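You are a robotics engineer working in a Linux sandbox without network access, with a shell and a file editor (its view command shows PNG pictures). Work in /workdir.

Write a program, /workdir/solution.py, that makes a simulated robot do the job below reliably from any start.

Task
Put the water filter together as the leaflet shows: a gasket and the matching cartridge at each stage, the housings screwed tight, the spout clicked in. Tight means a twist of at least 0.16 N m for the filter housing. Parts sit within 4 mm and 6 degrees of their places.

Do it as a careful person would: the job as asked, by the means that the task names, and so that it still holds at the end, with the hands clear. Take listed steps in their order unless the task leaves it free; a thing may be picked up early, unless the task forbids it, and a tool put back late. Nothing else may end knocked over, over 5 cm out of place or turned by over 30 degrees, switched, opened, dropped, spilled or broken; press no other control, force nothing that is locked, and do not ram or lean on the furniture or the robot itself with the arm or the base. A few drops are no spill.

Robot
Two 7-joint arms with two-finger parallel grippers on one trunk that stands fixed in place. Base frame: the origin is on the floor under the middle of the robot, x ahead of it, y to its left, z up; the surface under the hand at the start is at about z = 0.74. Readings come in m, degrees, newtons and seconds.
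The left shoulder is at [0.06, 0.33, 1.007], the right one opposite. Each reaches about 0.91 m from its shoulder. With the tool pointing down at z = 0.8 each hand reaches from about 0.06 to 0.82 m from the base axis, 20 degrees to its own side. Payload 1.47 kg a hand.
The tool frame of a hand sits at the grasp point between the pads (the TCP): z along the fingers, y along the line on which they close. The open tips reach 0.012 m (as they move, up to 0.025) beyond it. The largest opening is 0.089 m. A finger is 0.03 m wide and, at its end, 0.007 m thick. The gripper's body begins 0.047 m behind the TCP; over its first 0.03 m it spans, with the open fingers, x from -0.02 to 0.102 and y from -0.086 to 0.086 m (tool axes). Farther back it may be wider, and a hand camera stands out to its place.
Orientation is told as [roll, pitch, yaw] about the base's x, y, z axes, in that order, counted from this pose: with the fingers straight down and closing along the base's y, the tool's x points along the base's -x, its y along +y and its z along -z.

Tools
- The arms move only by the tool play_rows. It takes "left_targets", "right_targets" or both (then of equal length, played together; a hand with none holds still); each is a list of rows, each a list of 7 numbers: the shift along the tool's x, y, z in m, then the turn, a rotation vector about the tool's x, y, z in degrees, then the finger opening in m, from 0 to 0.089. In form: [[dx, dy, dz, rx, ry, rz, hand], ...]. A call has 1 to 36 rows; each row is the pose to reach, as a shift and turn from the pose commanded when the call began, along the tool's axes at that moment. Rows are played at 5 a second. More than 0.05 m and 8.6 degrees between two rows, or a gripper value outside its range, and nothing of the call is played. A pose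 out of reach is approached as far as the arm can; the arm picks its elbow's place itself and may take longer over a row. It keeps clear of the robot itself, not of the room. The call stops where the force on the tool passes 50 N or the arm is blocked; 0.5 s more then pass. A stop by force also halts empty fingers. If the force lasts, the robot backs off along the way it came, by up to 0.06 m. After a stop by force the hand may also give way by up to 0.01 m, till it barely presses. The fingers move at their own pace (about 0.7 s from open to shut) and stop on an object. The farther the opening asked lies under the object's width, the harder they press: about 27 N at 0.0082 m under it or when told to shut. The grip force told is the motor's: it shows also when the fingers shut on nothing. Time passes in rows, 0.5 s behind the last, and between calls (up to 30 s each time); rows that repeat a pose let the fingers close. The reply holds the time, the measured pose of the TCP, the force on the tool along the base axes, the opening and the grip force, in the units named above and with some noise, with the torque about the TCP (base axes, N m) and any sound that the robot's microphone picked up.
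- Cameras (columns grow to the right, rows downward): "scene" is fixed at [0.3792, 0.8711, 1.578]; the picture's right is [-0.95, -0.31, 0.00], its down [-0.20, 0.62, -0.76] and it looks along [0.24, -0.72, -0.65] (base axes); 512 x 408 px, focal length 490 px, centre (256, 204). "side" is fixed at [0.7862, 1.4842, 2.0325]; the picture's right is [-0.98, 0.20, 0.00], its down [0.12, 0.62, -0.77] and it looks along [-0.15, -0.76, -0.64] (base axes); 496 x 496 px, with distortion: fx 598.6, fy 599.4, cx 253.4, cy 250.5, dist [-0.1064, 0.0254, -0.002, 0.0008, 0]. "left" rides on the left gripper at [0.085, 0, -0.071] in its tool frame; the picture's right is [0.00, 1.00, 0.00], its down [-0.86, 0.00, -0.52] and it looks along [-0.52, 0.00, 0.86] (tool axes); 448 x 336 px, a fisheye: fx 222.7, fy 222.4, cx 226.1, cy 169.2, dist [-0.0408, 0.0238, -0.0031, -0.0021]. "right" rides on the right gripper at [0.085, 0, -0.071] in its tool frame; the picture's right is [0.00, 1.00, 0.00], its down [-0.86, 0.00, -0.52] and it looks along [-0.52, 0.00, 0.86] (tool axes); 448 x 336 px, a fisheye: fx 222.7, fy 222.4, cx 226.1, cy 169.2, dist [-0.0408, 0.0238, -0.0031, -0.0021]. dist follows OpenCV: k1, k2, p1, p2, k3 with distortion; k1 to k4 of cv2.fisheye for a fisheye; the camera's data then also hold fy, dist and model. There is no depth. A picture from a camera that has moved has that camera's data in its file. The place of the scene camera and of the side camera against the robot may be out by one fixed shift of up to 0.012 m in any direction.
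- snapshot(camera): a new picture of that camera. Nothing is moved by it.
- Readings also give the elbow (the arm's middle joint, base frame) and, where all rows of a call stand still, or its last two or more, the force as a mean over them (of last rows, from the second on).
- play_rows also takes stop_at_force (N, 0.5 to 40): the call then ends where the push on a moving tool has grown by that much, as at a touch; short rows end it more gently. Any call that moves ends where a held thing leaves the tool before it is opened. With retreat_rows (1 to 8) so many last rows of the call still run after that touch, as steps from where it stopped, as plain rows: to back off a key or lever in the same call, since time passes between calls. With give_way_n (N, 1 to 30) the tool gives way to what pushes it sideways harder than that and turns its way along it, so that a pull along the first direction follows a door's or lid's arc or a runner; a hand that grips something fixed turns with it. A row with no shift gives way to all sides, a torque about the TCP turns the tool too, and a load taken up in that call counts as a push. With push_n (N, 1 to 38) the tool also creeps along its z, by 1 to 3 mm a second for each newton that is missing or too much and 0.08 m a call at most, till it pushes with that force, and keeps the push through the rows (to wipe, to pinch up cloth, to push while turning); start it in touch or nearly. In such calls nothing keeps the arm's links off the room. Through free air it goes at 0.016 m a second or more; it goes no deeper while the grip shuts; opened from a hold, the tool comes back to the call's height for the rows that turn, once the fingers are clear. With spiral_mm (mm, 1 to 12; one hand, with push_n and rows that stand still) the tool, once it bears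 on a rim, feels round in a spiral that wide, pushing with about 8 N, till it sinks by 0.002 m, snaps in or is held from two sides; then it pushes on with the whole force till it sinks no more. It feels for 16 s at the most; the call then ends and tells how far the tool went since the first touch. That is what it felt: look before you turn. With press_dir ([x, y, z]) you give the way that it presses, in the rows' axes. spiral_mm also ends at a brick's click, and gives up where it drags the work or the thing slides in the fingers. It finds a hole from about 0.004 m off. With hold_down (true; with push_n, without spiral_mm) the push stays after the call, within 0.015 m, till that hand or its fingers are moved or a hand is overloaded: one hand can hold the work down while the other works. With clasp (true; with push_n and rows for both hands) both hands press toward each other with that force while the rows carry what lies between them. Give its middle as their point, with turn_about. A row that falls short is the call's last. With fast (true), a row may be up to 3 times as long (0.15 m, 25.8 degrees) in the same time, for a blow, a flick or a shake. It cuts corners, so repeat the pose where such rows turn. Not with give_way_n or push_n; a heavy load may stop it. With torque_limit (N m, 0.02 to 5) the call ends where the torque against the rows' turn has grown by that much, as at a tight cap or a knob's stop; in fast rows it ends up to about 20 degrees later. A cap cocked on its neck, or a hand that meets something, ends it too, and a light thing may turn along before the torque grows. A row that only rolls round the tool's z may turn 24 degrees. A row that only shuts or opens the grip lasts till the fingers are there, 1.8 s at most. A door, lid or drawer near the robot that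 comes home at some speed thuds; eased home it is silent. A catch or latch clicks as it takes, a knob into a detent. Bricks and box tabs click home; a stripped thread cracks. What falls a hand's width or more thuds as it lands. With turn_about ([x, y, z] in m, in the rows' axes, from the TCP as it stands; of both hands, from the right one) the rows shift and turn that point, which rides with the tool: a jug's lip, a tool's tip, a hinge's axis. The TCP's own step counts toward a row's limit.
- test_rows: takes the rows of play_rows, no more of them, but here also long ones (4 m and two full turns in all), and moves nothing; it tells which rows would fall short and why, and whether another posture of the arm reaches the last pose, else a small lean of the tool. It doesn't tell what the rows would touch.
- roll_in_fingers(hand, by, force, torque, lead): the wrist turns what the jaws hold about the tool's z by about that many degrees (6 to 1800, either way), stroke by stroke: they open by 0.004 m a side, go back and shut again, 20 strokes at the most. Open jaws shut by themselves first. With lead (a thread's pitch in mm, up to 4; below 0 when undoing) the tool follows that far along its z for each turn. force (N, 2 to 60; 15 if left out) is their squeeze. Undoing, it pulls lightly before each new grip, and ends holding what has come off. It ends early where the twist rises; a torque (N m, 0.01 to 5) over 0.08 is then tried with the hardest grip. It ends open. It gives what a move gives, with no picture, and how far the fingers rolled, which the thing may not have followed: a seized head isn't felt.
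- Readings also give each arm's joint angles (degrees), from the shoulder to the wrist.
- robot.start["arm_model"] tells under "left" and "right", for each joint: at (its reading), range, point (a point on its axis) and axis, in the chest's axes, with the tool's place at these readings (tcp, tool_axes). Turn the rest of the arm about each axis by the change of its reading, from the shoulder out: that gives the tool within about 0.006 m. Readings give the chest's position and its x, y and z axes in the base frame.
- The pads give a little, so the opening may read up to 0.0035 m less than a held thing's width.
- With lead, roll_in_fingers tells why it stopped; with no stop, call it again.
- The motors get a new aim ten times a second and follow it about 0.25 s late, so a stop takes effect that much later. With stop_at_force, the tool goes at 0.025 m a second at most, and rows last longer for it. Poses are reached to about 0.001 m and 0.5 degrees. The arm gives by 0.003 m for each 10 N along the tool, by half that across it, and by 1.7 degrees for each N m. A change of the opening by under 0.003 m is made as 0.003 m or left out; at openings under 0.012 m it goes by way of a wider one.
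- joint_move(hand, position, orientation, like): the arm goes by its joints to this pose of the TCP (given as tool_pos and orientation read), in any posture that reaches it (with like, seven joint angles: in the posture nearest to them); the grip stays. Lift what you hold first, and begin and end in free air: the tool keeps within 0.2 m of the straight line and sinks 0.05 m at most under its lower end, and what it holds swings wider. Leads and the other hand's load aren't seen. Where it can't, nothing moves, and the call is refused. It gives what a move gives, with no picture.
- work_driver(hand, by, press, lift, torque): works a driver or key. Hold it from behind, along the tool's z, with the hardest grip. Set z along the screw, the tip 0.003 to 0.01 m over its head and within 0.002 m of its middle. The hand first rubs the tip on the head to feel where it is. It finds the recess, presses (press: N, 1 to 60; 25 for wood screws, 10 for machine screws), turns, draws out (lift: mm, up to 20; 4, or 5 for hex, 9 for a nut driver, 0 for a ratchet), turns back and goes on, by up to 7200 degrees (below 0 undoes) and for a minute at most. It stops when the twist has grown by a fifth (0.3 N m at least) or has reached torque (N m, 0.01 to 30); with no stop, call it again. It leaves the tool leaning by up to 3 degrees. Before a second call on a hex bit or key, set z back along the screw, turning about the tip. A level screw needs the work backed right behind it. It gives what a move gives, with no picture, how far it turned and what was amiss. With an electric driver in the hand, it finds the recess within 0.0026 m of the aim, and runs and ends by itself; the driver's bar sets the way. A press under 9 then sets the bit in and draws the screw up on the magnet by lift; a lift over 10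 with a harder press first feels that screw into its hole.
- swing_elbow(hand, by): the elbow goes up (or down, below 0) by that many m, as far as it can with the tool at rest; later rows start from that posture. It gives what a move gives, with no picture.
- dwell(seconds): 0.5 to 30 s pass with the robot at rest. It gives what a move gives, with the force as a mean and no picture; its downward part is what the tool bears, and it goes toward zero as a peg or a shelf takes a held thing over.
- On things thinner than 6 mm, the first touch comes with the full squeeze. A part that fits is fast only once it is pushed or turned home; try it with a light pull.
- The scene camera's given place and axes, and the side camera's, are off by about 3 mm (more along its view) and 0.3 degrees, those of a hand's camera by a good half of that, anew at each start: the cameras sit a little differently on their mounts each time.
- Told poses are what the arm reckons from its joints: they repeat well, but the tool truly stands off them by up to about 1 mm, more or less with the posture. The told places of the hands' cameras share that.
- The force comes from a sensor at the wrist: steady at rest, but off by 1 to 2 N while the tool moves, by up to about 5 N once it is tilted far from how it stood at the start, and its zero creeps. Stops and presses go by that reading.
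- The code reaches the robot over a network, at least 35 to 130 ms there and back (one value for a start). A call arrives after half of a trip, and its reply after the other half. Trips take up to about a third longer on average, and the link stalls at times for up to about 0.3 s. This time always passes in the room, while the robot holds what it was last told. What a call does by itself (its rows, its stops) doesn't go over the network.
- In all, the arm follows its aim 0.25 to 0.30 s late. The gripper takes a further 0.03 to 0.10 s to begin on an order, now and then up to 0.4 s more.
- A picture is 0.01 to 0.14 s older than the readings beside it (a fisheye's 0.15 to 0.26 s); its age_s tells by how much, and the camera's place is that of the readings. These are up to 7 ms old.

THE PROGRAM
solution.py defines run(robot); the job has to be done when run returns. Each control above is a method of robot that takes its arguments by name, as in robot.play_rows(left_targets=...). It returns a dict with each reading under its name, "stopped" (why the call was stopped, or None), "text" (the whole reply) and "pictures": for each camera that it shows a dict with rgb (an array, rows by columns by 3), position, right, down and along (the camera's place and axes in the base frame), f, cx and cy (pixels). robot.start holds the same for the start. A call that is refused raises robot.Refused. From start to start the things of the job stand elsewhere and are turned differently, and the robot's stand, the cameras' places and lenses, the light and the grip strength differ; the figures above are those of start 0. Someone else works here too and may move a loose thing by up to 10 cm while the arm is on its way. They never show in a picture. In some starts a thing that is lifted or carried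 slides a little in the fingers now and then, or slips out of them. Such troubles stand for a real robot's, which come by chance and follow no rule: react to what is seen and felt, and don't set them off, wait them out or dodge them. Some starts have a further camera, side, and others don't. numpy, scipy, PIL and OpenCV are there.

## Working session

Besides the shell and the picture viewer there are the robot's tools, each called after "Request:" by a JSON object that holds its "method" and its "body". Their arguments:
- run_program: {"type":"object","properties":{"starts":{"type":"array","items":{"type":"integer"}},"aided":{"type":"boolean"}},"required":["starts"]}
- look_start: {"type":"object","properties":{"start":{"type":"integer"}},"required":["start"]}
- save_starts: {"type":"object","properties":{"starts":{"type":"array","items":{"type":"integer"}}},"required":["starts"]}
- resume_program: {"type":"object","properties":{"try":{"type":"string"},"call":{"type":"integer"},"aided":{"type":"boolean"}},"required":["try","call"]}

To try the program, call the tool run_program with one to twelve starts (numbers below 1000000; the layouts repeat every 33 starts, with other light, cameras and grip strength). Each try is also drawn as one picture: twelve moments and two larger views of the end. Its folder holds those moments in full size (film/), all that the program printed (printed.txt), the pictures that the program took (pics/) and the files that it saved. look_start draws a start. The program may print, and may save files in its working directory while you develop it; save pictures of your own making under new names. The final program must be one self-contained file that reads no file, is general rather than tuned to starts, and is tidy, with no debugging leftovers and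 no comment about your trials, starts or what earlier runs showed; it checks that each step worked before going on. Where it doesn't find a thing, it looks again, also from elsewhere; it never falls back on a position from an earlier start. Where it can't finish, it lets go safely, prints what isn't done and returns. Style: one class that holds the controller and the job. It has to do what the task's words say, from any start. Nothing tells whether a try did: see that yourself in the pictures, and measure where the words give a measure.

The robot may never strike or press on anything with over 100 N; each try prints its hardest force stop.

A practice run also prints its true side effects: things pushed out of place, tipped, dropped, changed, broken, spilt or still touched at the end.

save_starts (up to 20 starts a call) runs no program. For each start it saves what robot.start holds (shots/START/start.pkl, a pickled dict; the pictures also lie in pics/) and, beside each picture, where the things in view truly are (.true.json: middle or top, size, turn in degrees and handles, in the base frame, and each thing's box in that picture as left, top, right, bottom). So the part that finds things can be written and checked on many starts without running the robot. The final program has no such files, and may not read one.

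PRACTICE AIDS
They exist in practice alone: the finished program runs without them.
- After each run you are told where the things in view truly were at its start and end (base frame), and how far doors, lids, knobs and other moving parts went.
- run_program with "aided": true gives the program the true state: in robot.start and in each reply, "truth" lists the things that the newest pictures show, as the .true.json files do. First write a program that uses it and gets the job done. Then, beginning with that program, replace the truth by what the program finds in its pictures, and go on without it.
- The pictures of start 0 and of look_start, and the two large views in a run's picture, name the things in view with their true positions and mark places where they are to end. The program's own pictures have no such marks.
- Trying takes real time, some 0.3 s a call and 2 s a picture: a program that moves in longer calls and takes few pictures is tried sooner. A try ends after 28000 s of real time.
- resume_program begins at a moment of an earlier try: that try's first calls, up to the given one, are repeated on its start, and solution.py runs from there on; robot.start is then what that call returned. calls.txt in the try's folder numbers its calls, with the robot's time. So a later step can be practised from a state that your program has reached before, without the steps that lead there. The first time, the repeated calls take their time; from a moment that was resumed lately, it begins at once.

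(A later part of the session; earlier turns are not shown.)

View /workdir/view/v1.png

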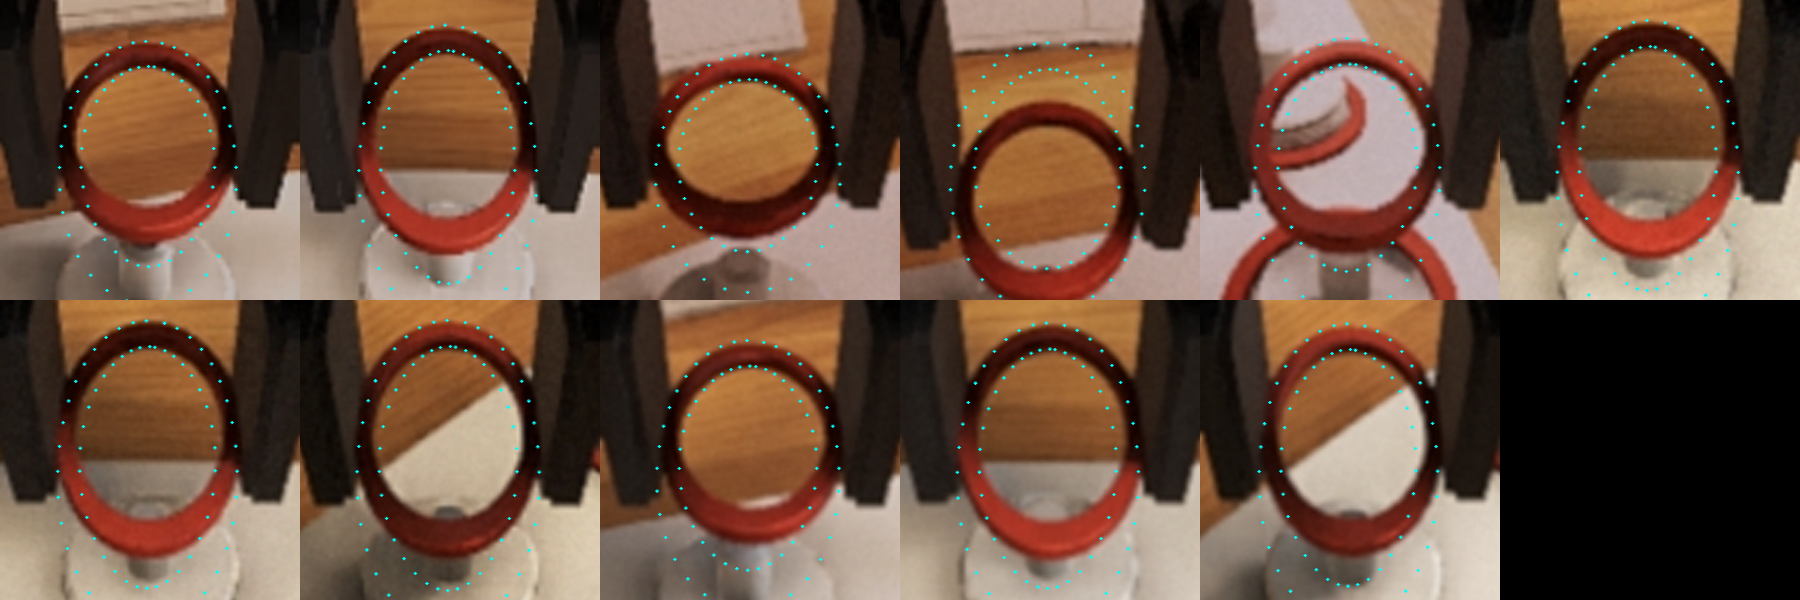

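```bash
cd /workdir && ls . src dev runs | head -120 && cat src/a_head.py src/b_vision.py
```

```text
.:
dev
pics
runs
shots
solution.py
src
start0
view

dev:
cam.py
colstat.py
common.py
dbg.py
dbg2.py
ds.py
exp1.py
exp10.py
exp11.py
exp12.py
exp2.py
exp3.py
exp4.py
exp5.py
exp6.py
exp7.py
exp8.py
exp9.py
g1.py
g2.py
lg.sh
lib0.py
m2.py
m3.py
mk.sh
mock.py
mont.py
pv.py
survey.py
t1.py
t2.py
t3.py
t4.py
t5.py
t6.py
t7.py
t8.py
up.py
vw.py
z1.py

runs:
003_start0
004_start0
005_start0
006_start0
006_start1
007_start0
008_start0
008_start6
009_start0
009_start6
010_start0
010_start17
011_start0
011_start6
012_start0
013_start0
014_start0
015_start0
016_start0
017_start0
018_start0
019_start1
019_start17
019_start8
020_start13
020_start17
020_start2
020_start8
021_start10
021_start13
021_start14
021_start17
021_start18
021_start28
021_start3
021_start30
021_start31
021_start4
021_start5
021_start8
022_start0
022_start17
022_start2
022_start30

src:
a_head.py
b_vision.py
c_motion.py
d_seeing.py
e_handling.py
f_job.py
"""Puts the three-stage water filter together: gaskets, cartridges, housings, spout.

Lengths are in metres and angles in degrees, in the robot's base frame. A pose is a pair
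(position, 3x3 matrix whose columns are the tool's axes).
"""
from functools import cache
from itertools import product
from types import SimpleNamespace

import cv2
import numpy as np
from scipy.ndimage import gaussian_filter1d
from scipy.spatial.transform import Rotation

UP = np.array([0.0, 0.0, 1.0])
FINGERS_DOWN = np.diag([-1.0, 1.0, -1.0])
HANDS = ("left", "right")

# The arms.
SHOULDER = {"left": np.array([0.06, 0.33, 1.007]), "right": np.array([0.06, -0.33, 1.007])}
PARKING = {"left": np.array([0.38, 0.48, 1.04]), "right": np.array([0.36, -0.42, 1.04])}
WRIST_LENGTH, WRIST_OFFSET, MAX_STRETCH = 0.247, 0.076, 0.636
WIDE_OPEN, CAMERA_PLACE = 0.089, np.array([0.085, 0.0, -0.071])

# The table and the base. The base's own frame has x to its back and y to its left.
TABLE, TRAY_FLOOR, RIB_TOP = 0.74, 0.744, 0.753
TABLE_FRONT, TABLE_HALF_WIDTH, LEAFLET_FOOT = 0.44, 0.565, 0.84
BASE_HALF = np.array([0.045, 0.1625])
BASE_TOP, BOSS_TOP, SPIGOT_TOP, SOCKET_TOP = 0.773, 0.787, 0.805, 0.789
STAGES, SOCKET = (0.118, 0.030, -0.058), -0.133
TRAY_HALF, SPOUT_HOLDER = np.array([0.085, 0.135]), np.array([-0.050, 0.044, 0.003])
WOOD = np.array([165.0, 107.0, 59.0])

# The parts: radius and length.
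CARTRIDGES = ("sediment", "carbon", "mineral")
SIZE = {"gasket": (0.0275, 0.004), "housing": (0.029, 0.121), "spout": (0.009, 0.187),
        **dict.fromkeys(CARTRIDGES, (0.0175, 0.095))}
ARCH_RADIUS, ARCH_HEIGHT, TUBE_RADIUS = 0.030, 0.152, 0.0046
COUNT = {"tray": 2, "housing": 3, "gasket": 3, **dict.fromkeys(CARTRIDGES, 1), "spout": 1}

# The height of a part's foot: where it hovers over its place, and where it comes to rest there.
HEIGHTS = {"gasket": (0.835, BASE_TOP), "housing": (0.896, 0.7835), "spout": (0.808, 0.7735),
           **dict.fromkeys(CARTRIDGES, (0.822, BOSS_TOP))}
TIGHT_HEIGHT, TIGHT_TORQUE, THREAD_PITCH = 0.7775, 0.25, 2

# The fingers' opening round a part, the opening asked to hold it, and its width between them.
OPENINGS = {"gasket": (0.063, 0.032, 0.033), "housing": (0.075, 0.04, 0.056), "spout": (0.04, 0.0, 0.009),
            **dict.fromkeys(CARTRIDGES, (0.048, 0.02, 0.035))}

# Ways to hold a part: how far under its top, and how far the fingers lean from its axis.
TOP_LEANS = (0, 10, -10, 18, -18, 25, -25)
SIDE_HOLDS = [(drop, way * lean) for drop, lean in ((0.025, 45), (0.03, 60), (0.04, 75), (0.04, 90), (0.06, 90), (0.06, 105))
              for way in (1, -1)]
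HOLDS = {"gasket": [(0.002, lean) for lean in (0, 8, 15, 20)], "spout": [(0.015, lean) for lean in TOP_LEANS[:3]],
         "housing": [(0.012, lean) for lean in TOP_LEANS] + SIDE_HOLDS,
         **dict.fromkeys(CARTRIDGES, [(0.005, lean) for lean in TOP_LEANS] + SIDE_HOLDS)}


def unit(v):
    v = np.asarray(v, float)
    return v / (np.linalg.norm(v, axis=-1, keepdims=True) + 1e-12)


def heading(yaw):
    """The level direction at this yaw."""
    a = np.radians(yaw)
    return np.stack([np.cos(a), np.sin(a), np.zeros_like(a)], -1)


def bearing(v):
    return float(np.degrees(np.arctan2(v[1], v[0])))


def wrapped(angle):
    return (angle + 180.0) % 360.0 - 180.0


def turn(axis, angle):
    return Rotation.from_rotvec(unit(axis) * angle, degrees=True).as_matrix()


def turn_between(a, b):
    """The least turn that takes direction a to direction b."""
    axis = np.cross(a, b)
    return turn(axis, np.degrees(np.arctan2(np.linalg.norm(axis), a @ b)))


def angle_between(a, b):
    return float(np.degrees(np.arccos(np.clip(unit(a) @ unit(b), -1, 1))))


def tool_frame(yaw, lean=0.0):
    """Fingers down with the camera behind them, facing `yaw`; the tips lean ahead by `lean`."""
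    return Rotation.from_euler("yz", [-lean, yaw], degrees=True).as_matrix() @ FINGERS_DOWN


def at_height(p, z):
    return np.array([p[0], p[1], z])


def tip_reach(gap):
    """How far the fingertips stand beyond the TCP at this opening."""
    return float(np.interp(gap, [0.035, 0.055, 0.07, 0.089], [0.025, 0.022, 0.019, 0.0124]))


def lattice(xs, ys, zs, radius):
    """Spheres (x, y, z, radius) on a lattice."""
    return np.array([(x, y, z, radius) for x in xs for y in ys for z in zs])


def gripper_spheres(gap):
    """The gripper and its camera as spheres in the tool frame."""
    tip, half = tip_reach(gap), gap / 2
    knuckle = np.array([0, np.interp(gap, [0, 0.04, 0.066, 0.089], [0.042, 0.060, 0.071, 0.078]),
                        tip - np.interp(gap, [0.04, 0.089], [0.075, 0.082]), 0.010])
    across = (-0.0115, -0.004, 0.004, 0.0115)
    side = np.vstack([
        lattice(across, [half + 0.004], [tip - 0.004], 0.0042),
        lattice((-0.008, 0, 0.008), [half + 0.0075], tip - np.linspace(0.015, 0.05, 5), 0.008),
        np.linspace([0, half + 0.008, tip - 0.048, 0.010], knuckle, 5),
        np.linspace(knuckle, [0, 0.045, -0.085, 0.010], 3)])
    body = [lattice((-0.008, 0.017), np.linspace(-0.038, 0.038, 5), (-0.062, -0.08), 0.016),
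            lattice([0], (-0.02, 0.02), (-0.105, -0.135), 0.036),
            lattice([-0.038], [0], (-0.095, -0.115), 0.022),
            lattice([0], [0], (-0.165, -0.2, -0.24), 0.046),
            np.linspace([0.093, 0, -0.083, 0.021], [0.045, 0, -0.118, 0.010], 4)]
    return np.vstack([side, side * [1, -1, 1, 1], *body])


def spout_line(count=20):
    """The middle line of the spout's tube: foot at the origin, arch towards -x."""
    a = np.linspace(0, np.pi, count)
    arch = np.stack([ARCH_RADIUS * (np.cos(a) - 1), 0 * a, ARCH_HEIGHT + ARCH_RADIUS * np.sin(a)], -1)
    return np.vstack([np.linspace([0, 0, 0.055], arch[0], count, endpoint=False), arch,
                      np.linspace(arch[-1], arch[-1] - 0.016 * UP, count // 4 + 1)[1:]])


def new_part(kind, foot, axes=None):
    """A part: the middle of its lower end, and its own axes with z along its length."""
    return SimpleNamespace(kind=kind, foot=np.array(foot, float), axes=np.eye(3) if axes is None else axes)


def along(part, distance):
    return part.foot + distance * part.axes[:, 2]


def middle(part):
    return along(part, SIZE[part.kind][1] / 2 if part.kind in SIZE else 0.0)


def lean_of(part):
    return angle_between(part.axes[:, 2], UP)


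def part_spheres(part):
    """The part as spheres."""
    radius, length = SIZE[part.kind]
    if part.kind == "spout":
        local = np.vstack([np.c_[spout_line(12), np.full(27, TUBE_RADIUS + 0.001)],
                           lattice([0], [0], (0.005, 0.012), TUBE_RADIUS),
                           lattice([0], [0], (0.022, 0.034, 0.046), radius)])
    else:
        small = min(0.007, length / 2)
        ring = heading(np.arange(0, 360, 30)) * (radius - small)
        levels = np.linspace(small, length - small, 1 + int(length / 0.015))
        local = np.vstack([np.c_[ring + z * UP, np.full(len(ring), small)] for z in levels])
    return np.c_[part.foot + local[:, :3] @ part.axes.T, local[:, 3]]


def prism_distance(plan, z, low, high):
    """The distance to an upright prism, given the distance to its ground plan."""
    tall = np.maximum(low - z, z - high)
    return np.hypot(np.maximum(plan, 0), np.maximum(tall, 0)) + np.minimum(np.maximum(plan, tall), 0)


def distance_to(thing, points):
    """The distance from each point to the thing; below zero inside it."""
    x, y, z = np.moveaxis((points - thing.foot) @ thing.axes, -1, 0)
    if thing.kind == "base":
        stage = np.min([np.hypot(x, y - at) for at in STAGES], 0)
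        prisms = [(np.maximum(abs(x) - BASE_HALF[0], abs(y) - BASE_HALF[1]), 0, BASE_TOP - TABLE),
                  (stage - 0.022, 0, BOSS_TOP - TABLE), (stage - 0.006, 0, SPIGOT_TOP - TABLE),
                  (np.hypot(x, y - SOCKET) - 0.012, 0, SOCKET_TOP - TABLE)]
    elif thing.kind == "tray":
        plan = np.maximum(abs(x) - TRAY_HALF[0], abs(y) - TRAY_HALF[1])
        prisms = [(plan, 0, TRAY_FLOOR - TABLE), (abs(plan + 0.002) - 0.002, 0, RIB_TOP - TABLE)]
    elif thing.kind == "spout":
        arch = np.hypot(np.hypot(x + ARCH_RADIUS, np.maximum(z - ARCH_HEIGHT, 0)) - ARCH_RADIUS, y)
        prisms = [(arch - TUBE_RADIUS, 0.13, 1), (np.hypot(x, y) - TUBE_RADIUS, 0, ARCH_HEIGHT),
                  (np.hypot(x, y) - 0.012, 0, 0.052)]
    elif thing.kind == "gasket":
        prisms = [(abs(np.hypot(x, y) - 0.025) - 0.0025, 0, SIZE["gasket"][1])]
    else:
        prisms = [(np.hypot(x, y) - SIZE[thing.kind][0], 0, SIZE[thing.kind][1])]
    return np.min([prism_distance(plan, z, low, high) for plan, low, high in prisms], 0)


def pose_of(part):
    return part.foot, part.axes


def chained(outer, inner):
    """The pose `inner`, which is given in the frame `outer`, told in that frame's own parent."""
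    return outer[0] + outer[1] @ inner[0], outer[1] @ inner[1]


def inverse(pose):
    return -pose[1].T @ pose[0], pose[1].T


def moved(part, pose):
    return new_part(part.kind, *chained(pose, pose_of(part)))


def handiest(choices):
    """The possible ones among (effort, choice) pairs, from the least effort on."""
    return [choice for effort, choice in sorted(choices, key=lambda entry: entry[0]) if effort < np.inf]

# ---------------------------------------------------------------------- outlines
# A shape is a table of edge points: place, tangent, the two faces that meet there, and rounding.

def edge_table(points, tangents, front, back, radius):
    columns = np.broadcast_arrays(points, tangents, front, back)
    return np.hstack([*columns, np.full((len(points), 1), radius)])


def crease(points, face, other, radius=0.0):
    return np.vstack([edge_table(points, np.cross(a, b), a, b, radius) for a, b in ((face, other), (other, face))])


def tube(line, radius):
    tangents = unit(np.gradient(line, axis=0))
    return np.vstack([edge_table(line, way * tangents, 0.0, 0.0, radius) for way in (1, -1)])


def frame_shape(half, z, face, rounding=0.0):
    """The four level edges of a box's top or bottom face."""
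    tables = []
    for out in heading(np.arange(0, 360, 90.0)):
        side = np.cross(UP, out)
        span = abs(side[:2]) @ half - 0.006
        line = out * (abs(out[:2]) @ half - rounding) + np.outer(np.linspace(-span, span, int(span / 0.005)), side)
        tables.append(crease(line + z * UP - rounding * face, out, face, rounding))
    return np.vstack(tables)


def drum_shape(radius, low, high):
    out = heading(np.arange(0, 360, 12.0))
    line = np.outer(np.linspace(low + 0.003, high - 0.003, 2 + int((high - low) / 0.007)), UP)
    return np.vstack([tube(line, radius), crease(radius * out + low * UP, out, -UP),
                      crease(radius * out + high * UP, out, UP)])


def ring_shape(long=0.0254, wide=0.0254):
    return tube(heading(np.arange(0, 360, 10.0)) * [long, wide, 0] + 0.0023 * UP, 0.0031)


SHAPES = {"base": frame_shape(BASE_HALF, BASE_TOP - TABLE, UP, 0.004),
          "tray": np.vstack([frame_shape(TRAY_HALF, RIB_TOP - TABLE, UP), frame_shape(TRAY_HALF, 0, -UP)]),
          "gasket": ring_shape(), "spout": tube(spout_line(), TUBE_RADIUS),
          "housing": np.vstack([drum_shape(0.0285, 0.103, 0.119), drum_shape(0.029, 0.001, 0.0145)]),
          **dict.fromkeys(CARTRIDGES, drum_shape(0.0185, 0.001, 0.095))}

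# For each kind: its colour map, and the mix of red, green and blue in which it outshines what is round it.
LOOKS = {"base": ("white", (0, 0, 1)), "tray": ("green", (-1, 1, 0)), "gasket": ("red", (0.5, -1.25, 0)),
         "housing": ("white", (0, 0, 1)), "sediment": ("white", (0, 0, 1)), "carbon": ("black", (-0.5, -1, 0)),
         "mineral": ("blue", (-0.7, 0, 0.7)), "spout": ("chrome", None)}

# The least share of its outline with an edge on it, and the least contrast, that prove a thing to be there.
PROOF = {"base": (0.4, 0.2), "tray": (0.4, 0.2), "gasket": (0.55, 0.4), "housing": (0.38, 0.12), "spout": (0.45, 0.0),
         **dict.fromkeys(CARTRIDGES, (0.55, 0.4))}


def outline(shape, foot, axes, eye):
    """The edge points, the way out of the silhouette at each, and whether each is on the silhouette.

    `foot` and `axes` may hold many poses at once.
    """
    points, tangents, front, back, radius = shape[:, :3], shape[:, 3:6], shape[:, 6:9], shape[:, 9:12], shape[:, 12:]
    rays = points - (eye - foot)[..., None, :] @ axes
    shown = ((rays * front).sum(-1) <= 0) & ((rays * back).sum(-1) >= 0)
    out = np.cross(rays, tangents)
    distance = np.sqrt((out ** 2).sum(-1, keepdims=True)) + 1e-9
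    out /= distance
    points = points + out * radius / np.sqrt(1 - np.minimum(radius / distance, 0.7) ** 2)
    to_base = np.swapaxes(axes, -1, -2)
    return foot[..., None, :] + points @ to_base, out @ to_base, shown & (distance[..., 0] > 2 * radius[:, 0])


# ---------------------------------------------------------------------- pictures

def ramp(x, zero, one):
    return np.clip((x - zero) / (one - zero), 0, 1)


def chroma(rgb):
    red, green, blue = np.log(cv2.GaussianBlur(rgb, (0, 0), 0.6) + 4).transpose(2, 0, 1)
    return red - green, blue - green


def balanced(rgb):
    """The picture with exposure and colour cast evened out on the table's wood."""
    rgb = rgb.astype(np.float32)
    red, blue = chroma(rgb)
    wood = (abs(red - 0.43) < 0.2) & (abs(blue + 0.58) < 0.17)
    return rgb * np.float32(WOOD / np.median(rgb[wood], 0)) if wood.sum() > 1000 else rgb


def colour_maps(rgb):
    red, blue = chroma(rgb)
    light = rgb.max(-1)
    green = ramp(red, 0.2, 0.08) * ramp(blue, -0.08, -0.16) * ramp(red + blue, -0.1, -0.24) * ramp(light, 210, 180)
    smooth = cv2.GaussianBlur(rgb, (0, 0), 0.8)
    detail = np.linalg.norm(cv2.morphologyEx(smooth, cv2.MORPH_GRADIENT, np.ones((3, 3))), axis=-1)
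    plain = np.maximum(green, ramp(red - blue, 0.55, 0.8))
    return {"green": green, "chrome": ramp(cv2.GaussianBlur(detail * (1 - plain), (0, 0), 1.2), 6, 24),
            "white": (1 - green) * ramp(rgb[..., 2], 85, 125) * ramp(abs(red - 0.11), 0.25, 0.15) * ramp(blue, -0.42, -0.3),
            "red": ramp(red + blue, 0.15, 0.35) * ramp(red, 0.4, 0.6),
            "blue": ramp(blue - red, 0.25, 0.55),
            "black": ramp(light, 72, 52) * ramp(red + blue, -0.22, -0.1) * ramp(red, 0.45, 0.3)}


def project(view, points):
    local = (points - view.eye) @ view.axes
    off_axis = np.hypot(local[..., 0], local[..., 1]) + 1e-9
    angle = np.minimum(np.arctan2(off_axis, local[..., 2]), 1.5)
    bent = angle * np.polyval([*view.lens[::-1], 1], angle * angle)
    return local[..., :2] * (bent / off_axis)[..., None] * view.focal + view.centre


def sample(image, pixels):
    """The image's values at these places; 0 outside it."""
    flat = pixels.reshape(-1, 2).astype(np.float32)
    padded = np.resize(flat, (len(flat) // 1024 + 1, 1024, 2))
    values = cv2.remap(image, padded, None, cv2.INTER_LINEAR)
    return values.reshape(-1, *image.shape[2:])[:len(flat)].reshape(pixels.shape[:-1] + image.shape[2:])


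def new_view(hand, picture, pose, gap):
    """A picture of a hand's fisheye, with a mask of the pixels that the gripper leaves free."""
    rgb = balanced(picture["rgb"])
    view = SimpleNamespace(hand=hand, pose=pose, rgb=rgb, maps=colour_maps(rgb), eye=np.array(picture["position"], float),
                           axes=np.array([picture["right"], picture["down"], picture["along"]], float).T,
                           focal=np.array([picture["f"], picture.get("fy", picture["f"])]),
                           centre=np.array([picture["cx"], picture["cy"]]) - 0.5, lens=list(picture["dist"])[:4])
    free = np.zeros(rgb.shape[:2], np.uint8)
    cv2.circle(free, tuple(int(v) for v in view.centre), int(0.98 * view.focal[0]), 1, -1)
    for corners in gripper_blocks(gap):
        pixels = project(view, pose[0] + corners @ pose[1].T)
        cv2.fillConvexPoly(free, cv2.convexHull(pixels.round().astype(np.int32)), 0)
    view.free = cv2.erode(free, np.ones((5, 5), np.uint8), borderValue=0).astype(np.float32)
    return view


def gripper_blocks(gap):
    """Convex blocks in the tool frame that cover the gripper as its own camera sees it."""
    tip, half = tip_reach(gap), gap / 2
    knuckle = np.interp(gap, [0, 0.04, 0.066, 0.089], [0.052, 0.070, 0.081, 0.088])
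    blocks = [list(product((-0.03, 0.031), np.linspace(-0.056, 0.056, 7), (-0.047, -0.06)))]
    for side in (1, -1):
        root = list(product((-0.016, 0.016), side * np.array([half - 0.001, half + 0.018]), [tip - 0.046]))
        blocks.append(root + list(product((-0.016, 0.016), side * np.array([half - 0.001, half + 0.008]), [tip])))
        blocks.append(root + list(product((-0.012, 0.012), side * np.array([0.03, knuckle]), (tip - 0.07, -0.075))))
    return [np.array(block) for block in blocks]


def remount(view, change):
    """Shifts and turns the camera on its hand by a small change, told in the tool's axes."""
    frame = view.pose[1]
    view.eye = view.eye + frame @ change[:3]
    view.axes = Rotation.from_rotvec(frame @ change[3:]).as_matrix() @ view.axes


def in_sight(view, points, others):
    """How far each point is in the picture, clear of the gripper and not behind one of the other things."""
    way = points[:, None] + np.geomspace(0.004, 0.16, 20)[:, None] * unit(view.eye - points)[:, None]
    clear = np.all([(distance_to(thing, way) > 0).all(1) for thing in others], 0)
    return clear & (sample(view.free, project(view, points)) > 0.99)


def silhouette(part, view, others, shape=None):
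    """The points of the part's outline that are in sight, the way out at each, and their share of the whole."""
    points, out, shown = outline(SHAPES[part.kind] if shape is None else shape, part.foot, part.axes, view.eye)
    seen = in_sight(view, points[shown], others)
    return points[shown][seen], out[shown][seen], seen.sum() / (len(seen) + 1)


def find_edges(view, mix, points, out, reach):
    """Looks `reach` pixels to both sides of each point for the edge.

    Gives the size of a pixel there, the edge's offset in pixels, and how much it is to be trusted.
    """
    pixels = project(view, points)
    across = project(view, points + 1e-4 * out) - pixels
    pixel_size = 1e-4 / np.linalg.norm(across, axis=-1)
    steps = np.arange(-reach - 1, reach + 1.1, 0.5)
    lines = pixels[:, None] + steps[:, None] * unit(across)[:, None]
    profile = gaussian_filter1d(sample(view.rgb, lines), 1.0, axis=1)
    slope = profile[:, :-2] - profile[:, 2:]
    slope = np.linalg.norm(slope, axis=-1) if mix is None else slope @ mix
    steps, rows = steps[1:-1], np.arange(len(points))
    best = 1 + np.argmax((slope * (1 - 0.6 * (steps / reach) ** 2))[:, 1:-1], 1)
    before, peak, after = (slope[rows, best + k] for k in (-1, 0, 1))
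    offset = steps[best] + np.clip(0.25 * (after - before) / np.maximum(2 * peak - before - after, 1e-3), -0.5, 0.5)
    free = sample(view.free, lines[rows, best + 1]) * sample(view.free, pixels)
    return pixel_size, offset, ramp(peak, 3, 12) * (free > 0.99)


def refine(part, views, spread, reaches=(5, 3, 2, 2), others=(), frame=np.eye(3), shape=None, camera_spread=0.0):
    """Moves the part until its outline lies on the edges in the views.

    `spread` tells how far it may be off: along the axes of `frame`, and round them in degrees.
    With a `camera_spread` the camera's mounting is fitted too, and its change is returned.
    """
    spread = np.r_[spread[:3], np.radians(spread[3:]), 0.3, camera_spread * np.repeat([0.002, 0.004], 3)] + 1e-9
    total = np.zeros(13)
    for reach in reaches:
        pivot, lines = middle(part), []
        for view in views:
            (points, out, _), tool = silhouette(part, view, others, shape), view.pose[1]
            if len(points):
                pixel_size, offset, trust = find_edges(view, LOOKS[part.kind][1], points, out, reach)
                effects = np.c_[out @ frame, np.cross(points - pivot, out) @ frame, pixel_size,
                                -out @ tool, -np.cross(points - view.eye, out) @ tool] / pixel_size[:, None]
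                lines.append(np.c_[effects * spread, offset, trust])
        if not lines:
            break
        effects, offset, trust = np.split(np.vstack(lines), [13, 14], axis=1)
        miss = offset
        for tolerance in np.geomspace(reach, 0.15 * reach, 6):
            weighted = effects * trust / (1 + (miss / tolerance) ** 2) ** 2
            step = np.linalg.solve(weighted.T @ effects + np.eye(13), (weighted * offset).sum(0) - total)
            miss = offset - effects @ step[:, None]
        total = (total + step) * (np.arange(13) != 6)
        step *= spread
        swing = Rotation.from_rotvec(frame @ step[3:6]).as_matrix()
        part.foot, part.axes = pivot + frame @ step[:3] + swing @ (part.foot - pivot), swing @ part.axes
        for view in views if camera_spread else ():
            remount(view, step[7:])
    return (total * spread)[7:]


def evidence(part, views, others=()):
    """How well the views bear the part out.

    Gives the share of its outline that is in sight, the share of that with an edge right on it,
    and how sharply the part's colour ends there.
    """
    colour, mix = LOOKS[part.kind]
    shares, scores = [], [np.zeros((1, 2))]
    for view in views:
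        points, out, share = silhouette(part, view, others)
        shares.append(share)
        if len(points):
            _, offset, trust = find_edges(view, mix, points, out, 2)
            inner, outer = (sample(view.maps[colour], project(view, points + depth * out)) for depth in (-0.0025, 0.005))
            scores.append(np.c_[trust * (abs(offset) < 1), inner - outer])
    return (max(shares), *np.vstack(scores).mean(0))


def resting_poses(kind):
    """The ways in which a thing can rest on the table or in a tray: (height of its foot, axes)."""
    yaws = [turn(UP, yaw) for yaw in np.arange(0, 360, 7.5)]
    if kind in ("base", "tray"):
        return [(TABLE, turn(UP, yaw)) for yaw in np.arange(-48, 49, 3) * (1 if kind == "base" else 1.9)]
    if kind == "gasket":
        return [(z, np.eye(3)) for z in (RIB_TOP, TRAY_FLOOR - 0.002)]
    if kind == "spout":
        return [(z, yaw @ axes) for yaw in yaws for z, axes in (
            (TRAY_FLOOR - 0.001, turn([0, -1, 0], 2)), (TABLE + 0.008, turn([1, 0, 0], 90)), (TABLE + 0.008, turn([1, 0, 0], -90)))]
    lying = [(TRAY_FLOOR - 0.001 + SIZE[kind][0], yaw @ turn([0, -1, 0], 90)) for yaw in yaws]
    return [(TRAY_FLOOR - 0.001, np.eye(3))] + lying[:48 if kind == "housing" else 24]


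def guesses(kind, views, low, high, step=0.004):
    """Resting poses between two corners of the table, from the one that fits the views best on down."""
    xs, ys = (np.arange(a - 0.14, b + 0.14, step) for a, b in zip(low, high))
    grid = np.stack([*np.meshgrid(xs, ys, indexing="ij"), np.zeros((len(xs), len(ys)))], -1)
    eye = np.mean([view.eye for view in views], 0) - at_height((np.array(low) + high) / 2, 0)

    @cache
    def plane(level):
        pixels = [project(view, grid + level * step * UP) for view in views]
        free = [sample(view.free, p) for view, p in zip(views, pixels)]
        seen = sum(sample(view.maps[LOOKS[kind][0]], p) * f for view, p, f in zip(views, pixels, free))
        return seen / np.maximum(sum(free), min(2, len(views)))

    found = []
    for z, axes in resting_poses(kind):
        centre = at_height(middle(new_part(kind, z * UP, axes)), 0)
        points, out, shown = outline(SHAPES[kind], z * UP - centre, axes, eye)
        score = np.zeros(grid.shape[:2], np.float32)
        for depth, sign in ((-0.003, 1), (0.007, -1)):
            for i, j, level in ((points + depth * out)[shown] / step).round().astype(int):
                score += sign * np.roll(plane(level), (-i, -j), (0, 1))
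        score *= ((grid[..., :2] >= low) & (grid[..., :2] <= high)).all(-1) / shown.sum()
        peaks = (score == cv2.dilate(score, np.ones((7, 7)))) & (score > 0.1)
        found += [(s, new_part(kind, p + z * UP - centre, axes)) for s, p in zip(score[peaks], grid[peaks])]
    return sorted(found, key=lambda entry: -entry[0])


def ribbing(housing, views, height):
    """How strongly the housing's band at this height shows the cap's 22 ribs."""
    strengths = [0.0]
    for view in views:
        angles = bearing((view.eye - along(housing, height)) @ housing.axes) + np.arange(-50, 51, 2.0)
        pixels = project(view, along(housing, height) + 0.0285 * heading(angles) @ housing.axes.T)
        if sample(view.free, pixels).min() > 0.99:
            shade = np.log(sample(view.rgb, pixels).mean(-1) + 4)
            ripple = np.clip(shade - gaussian_filter1d(shade, 4), -0.03, 0.03)
            strengths.append(abs(ripple @ np.exp(22j * np.radians(angles))))
    return sum(strengths) / max(1, len(strengths) - 1)
```

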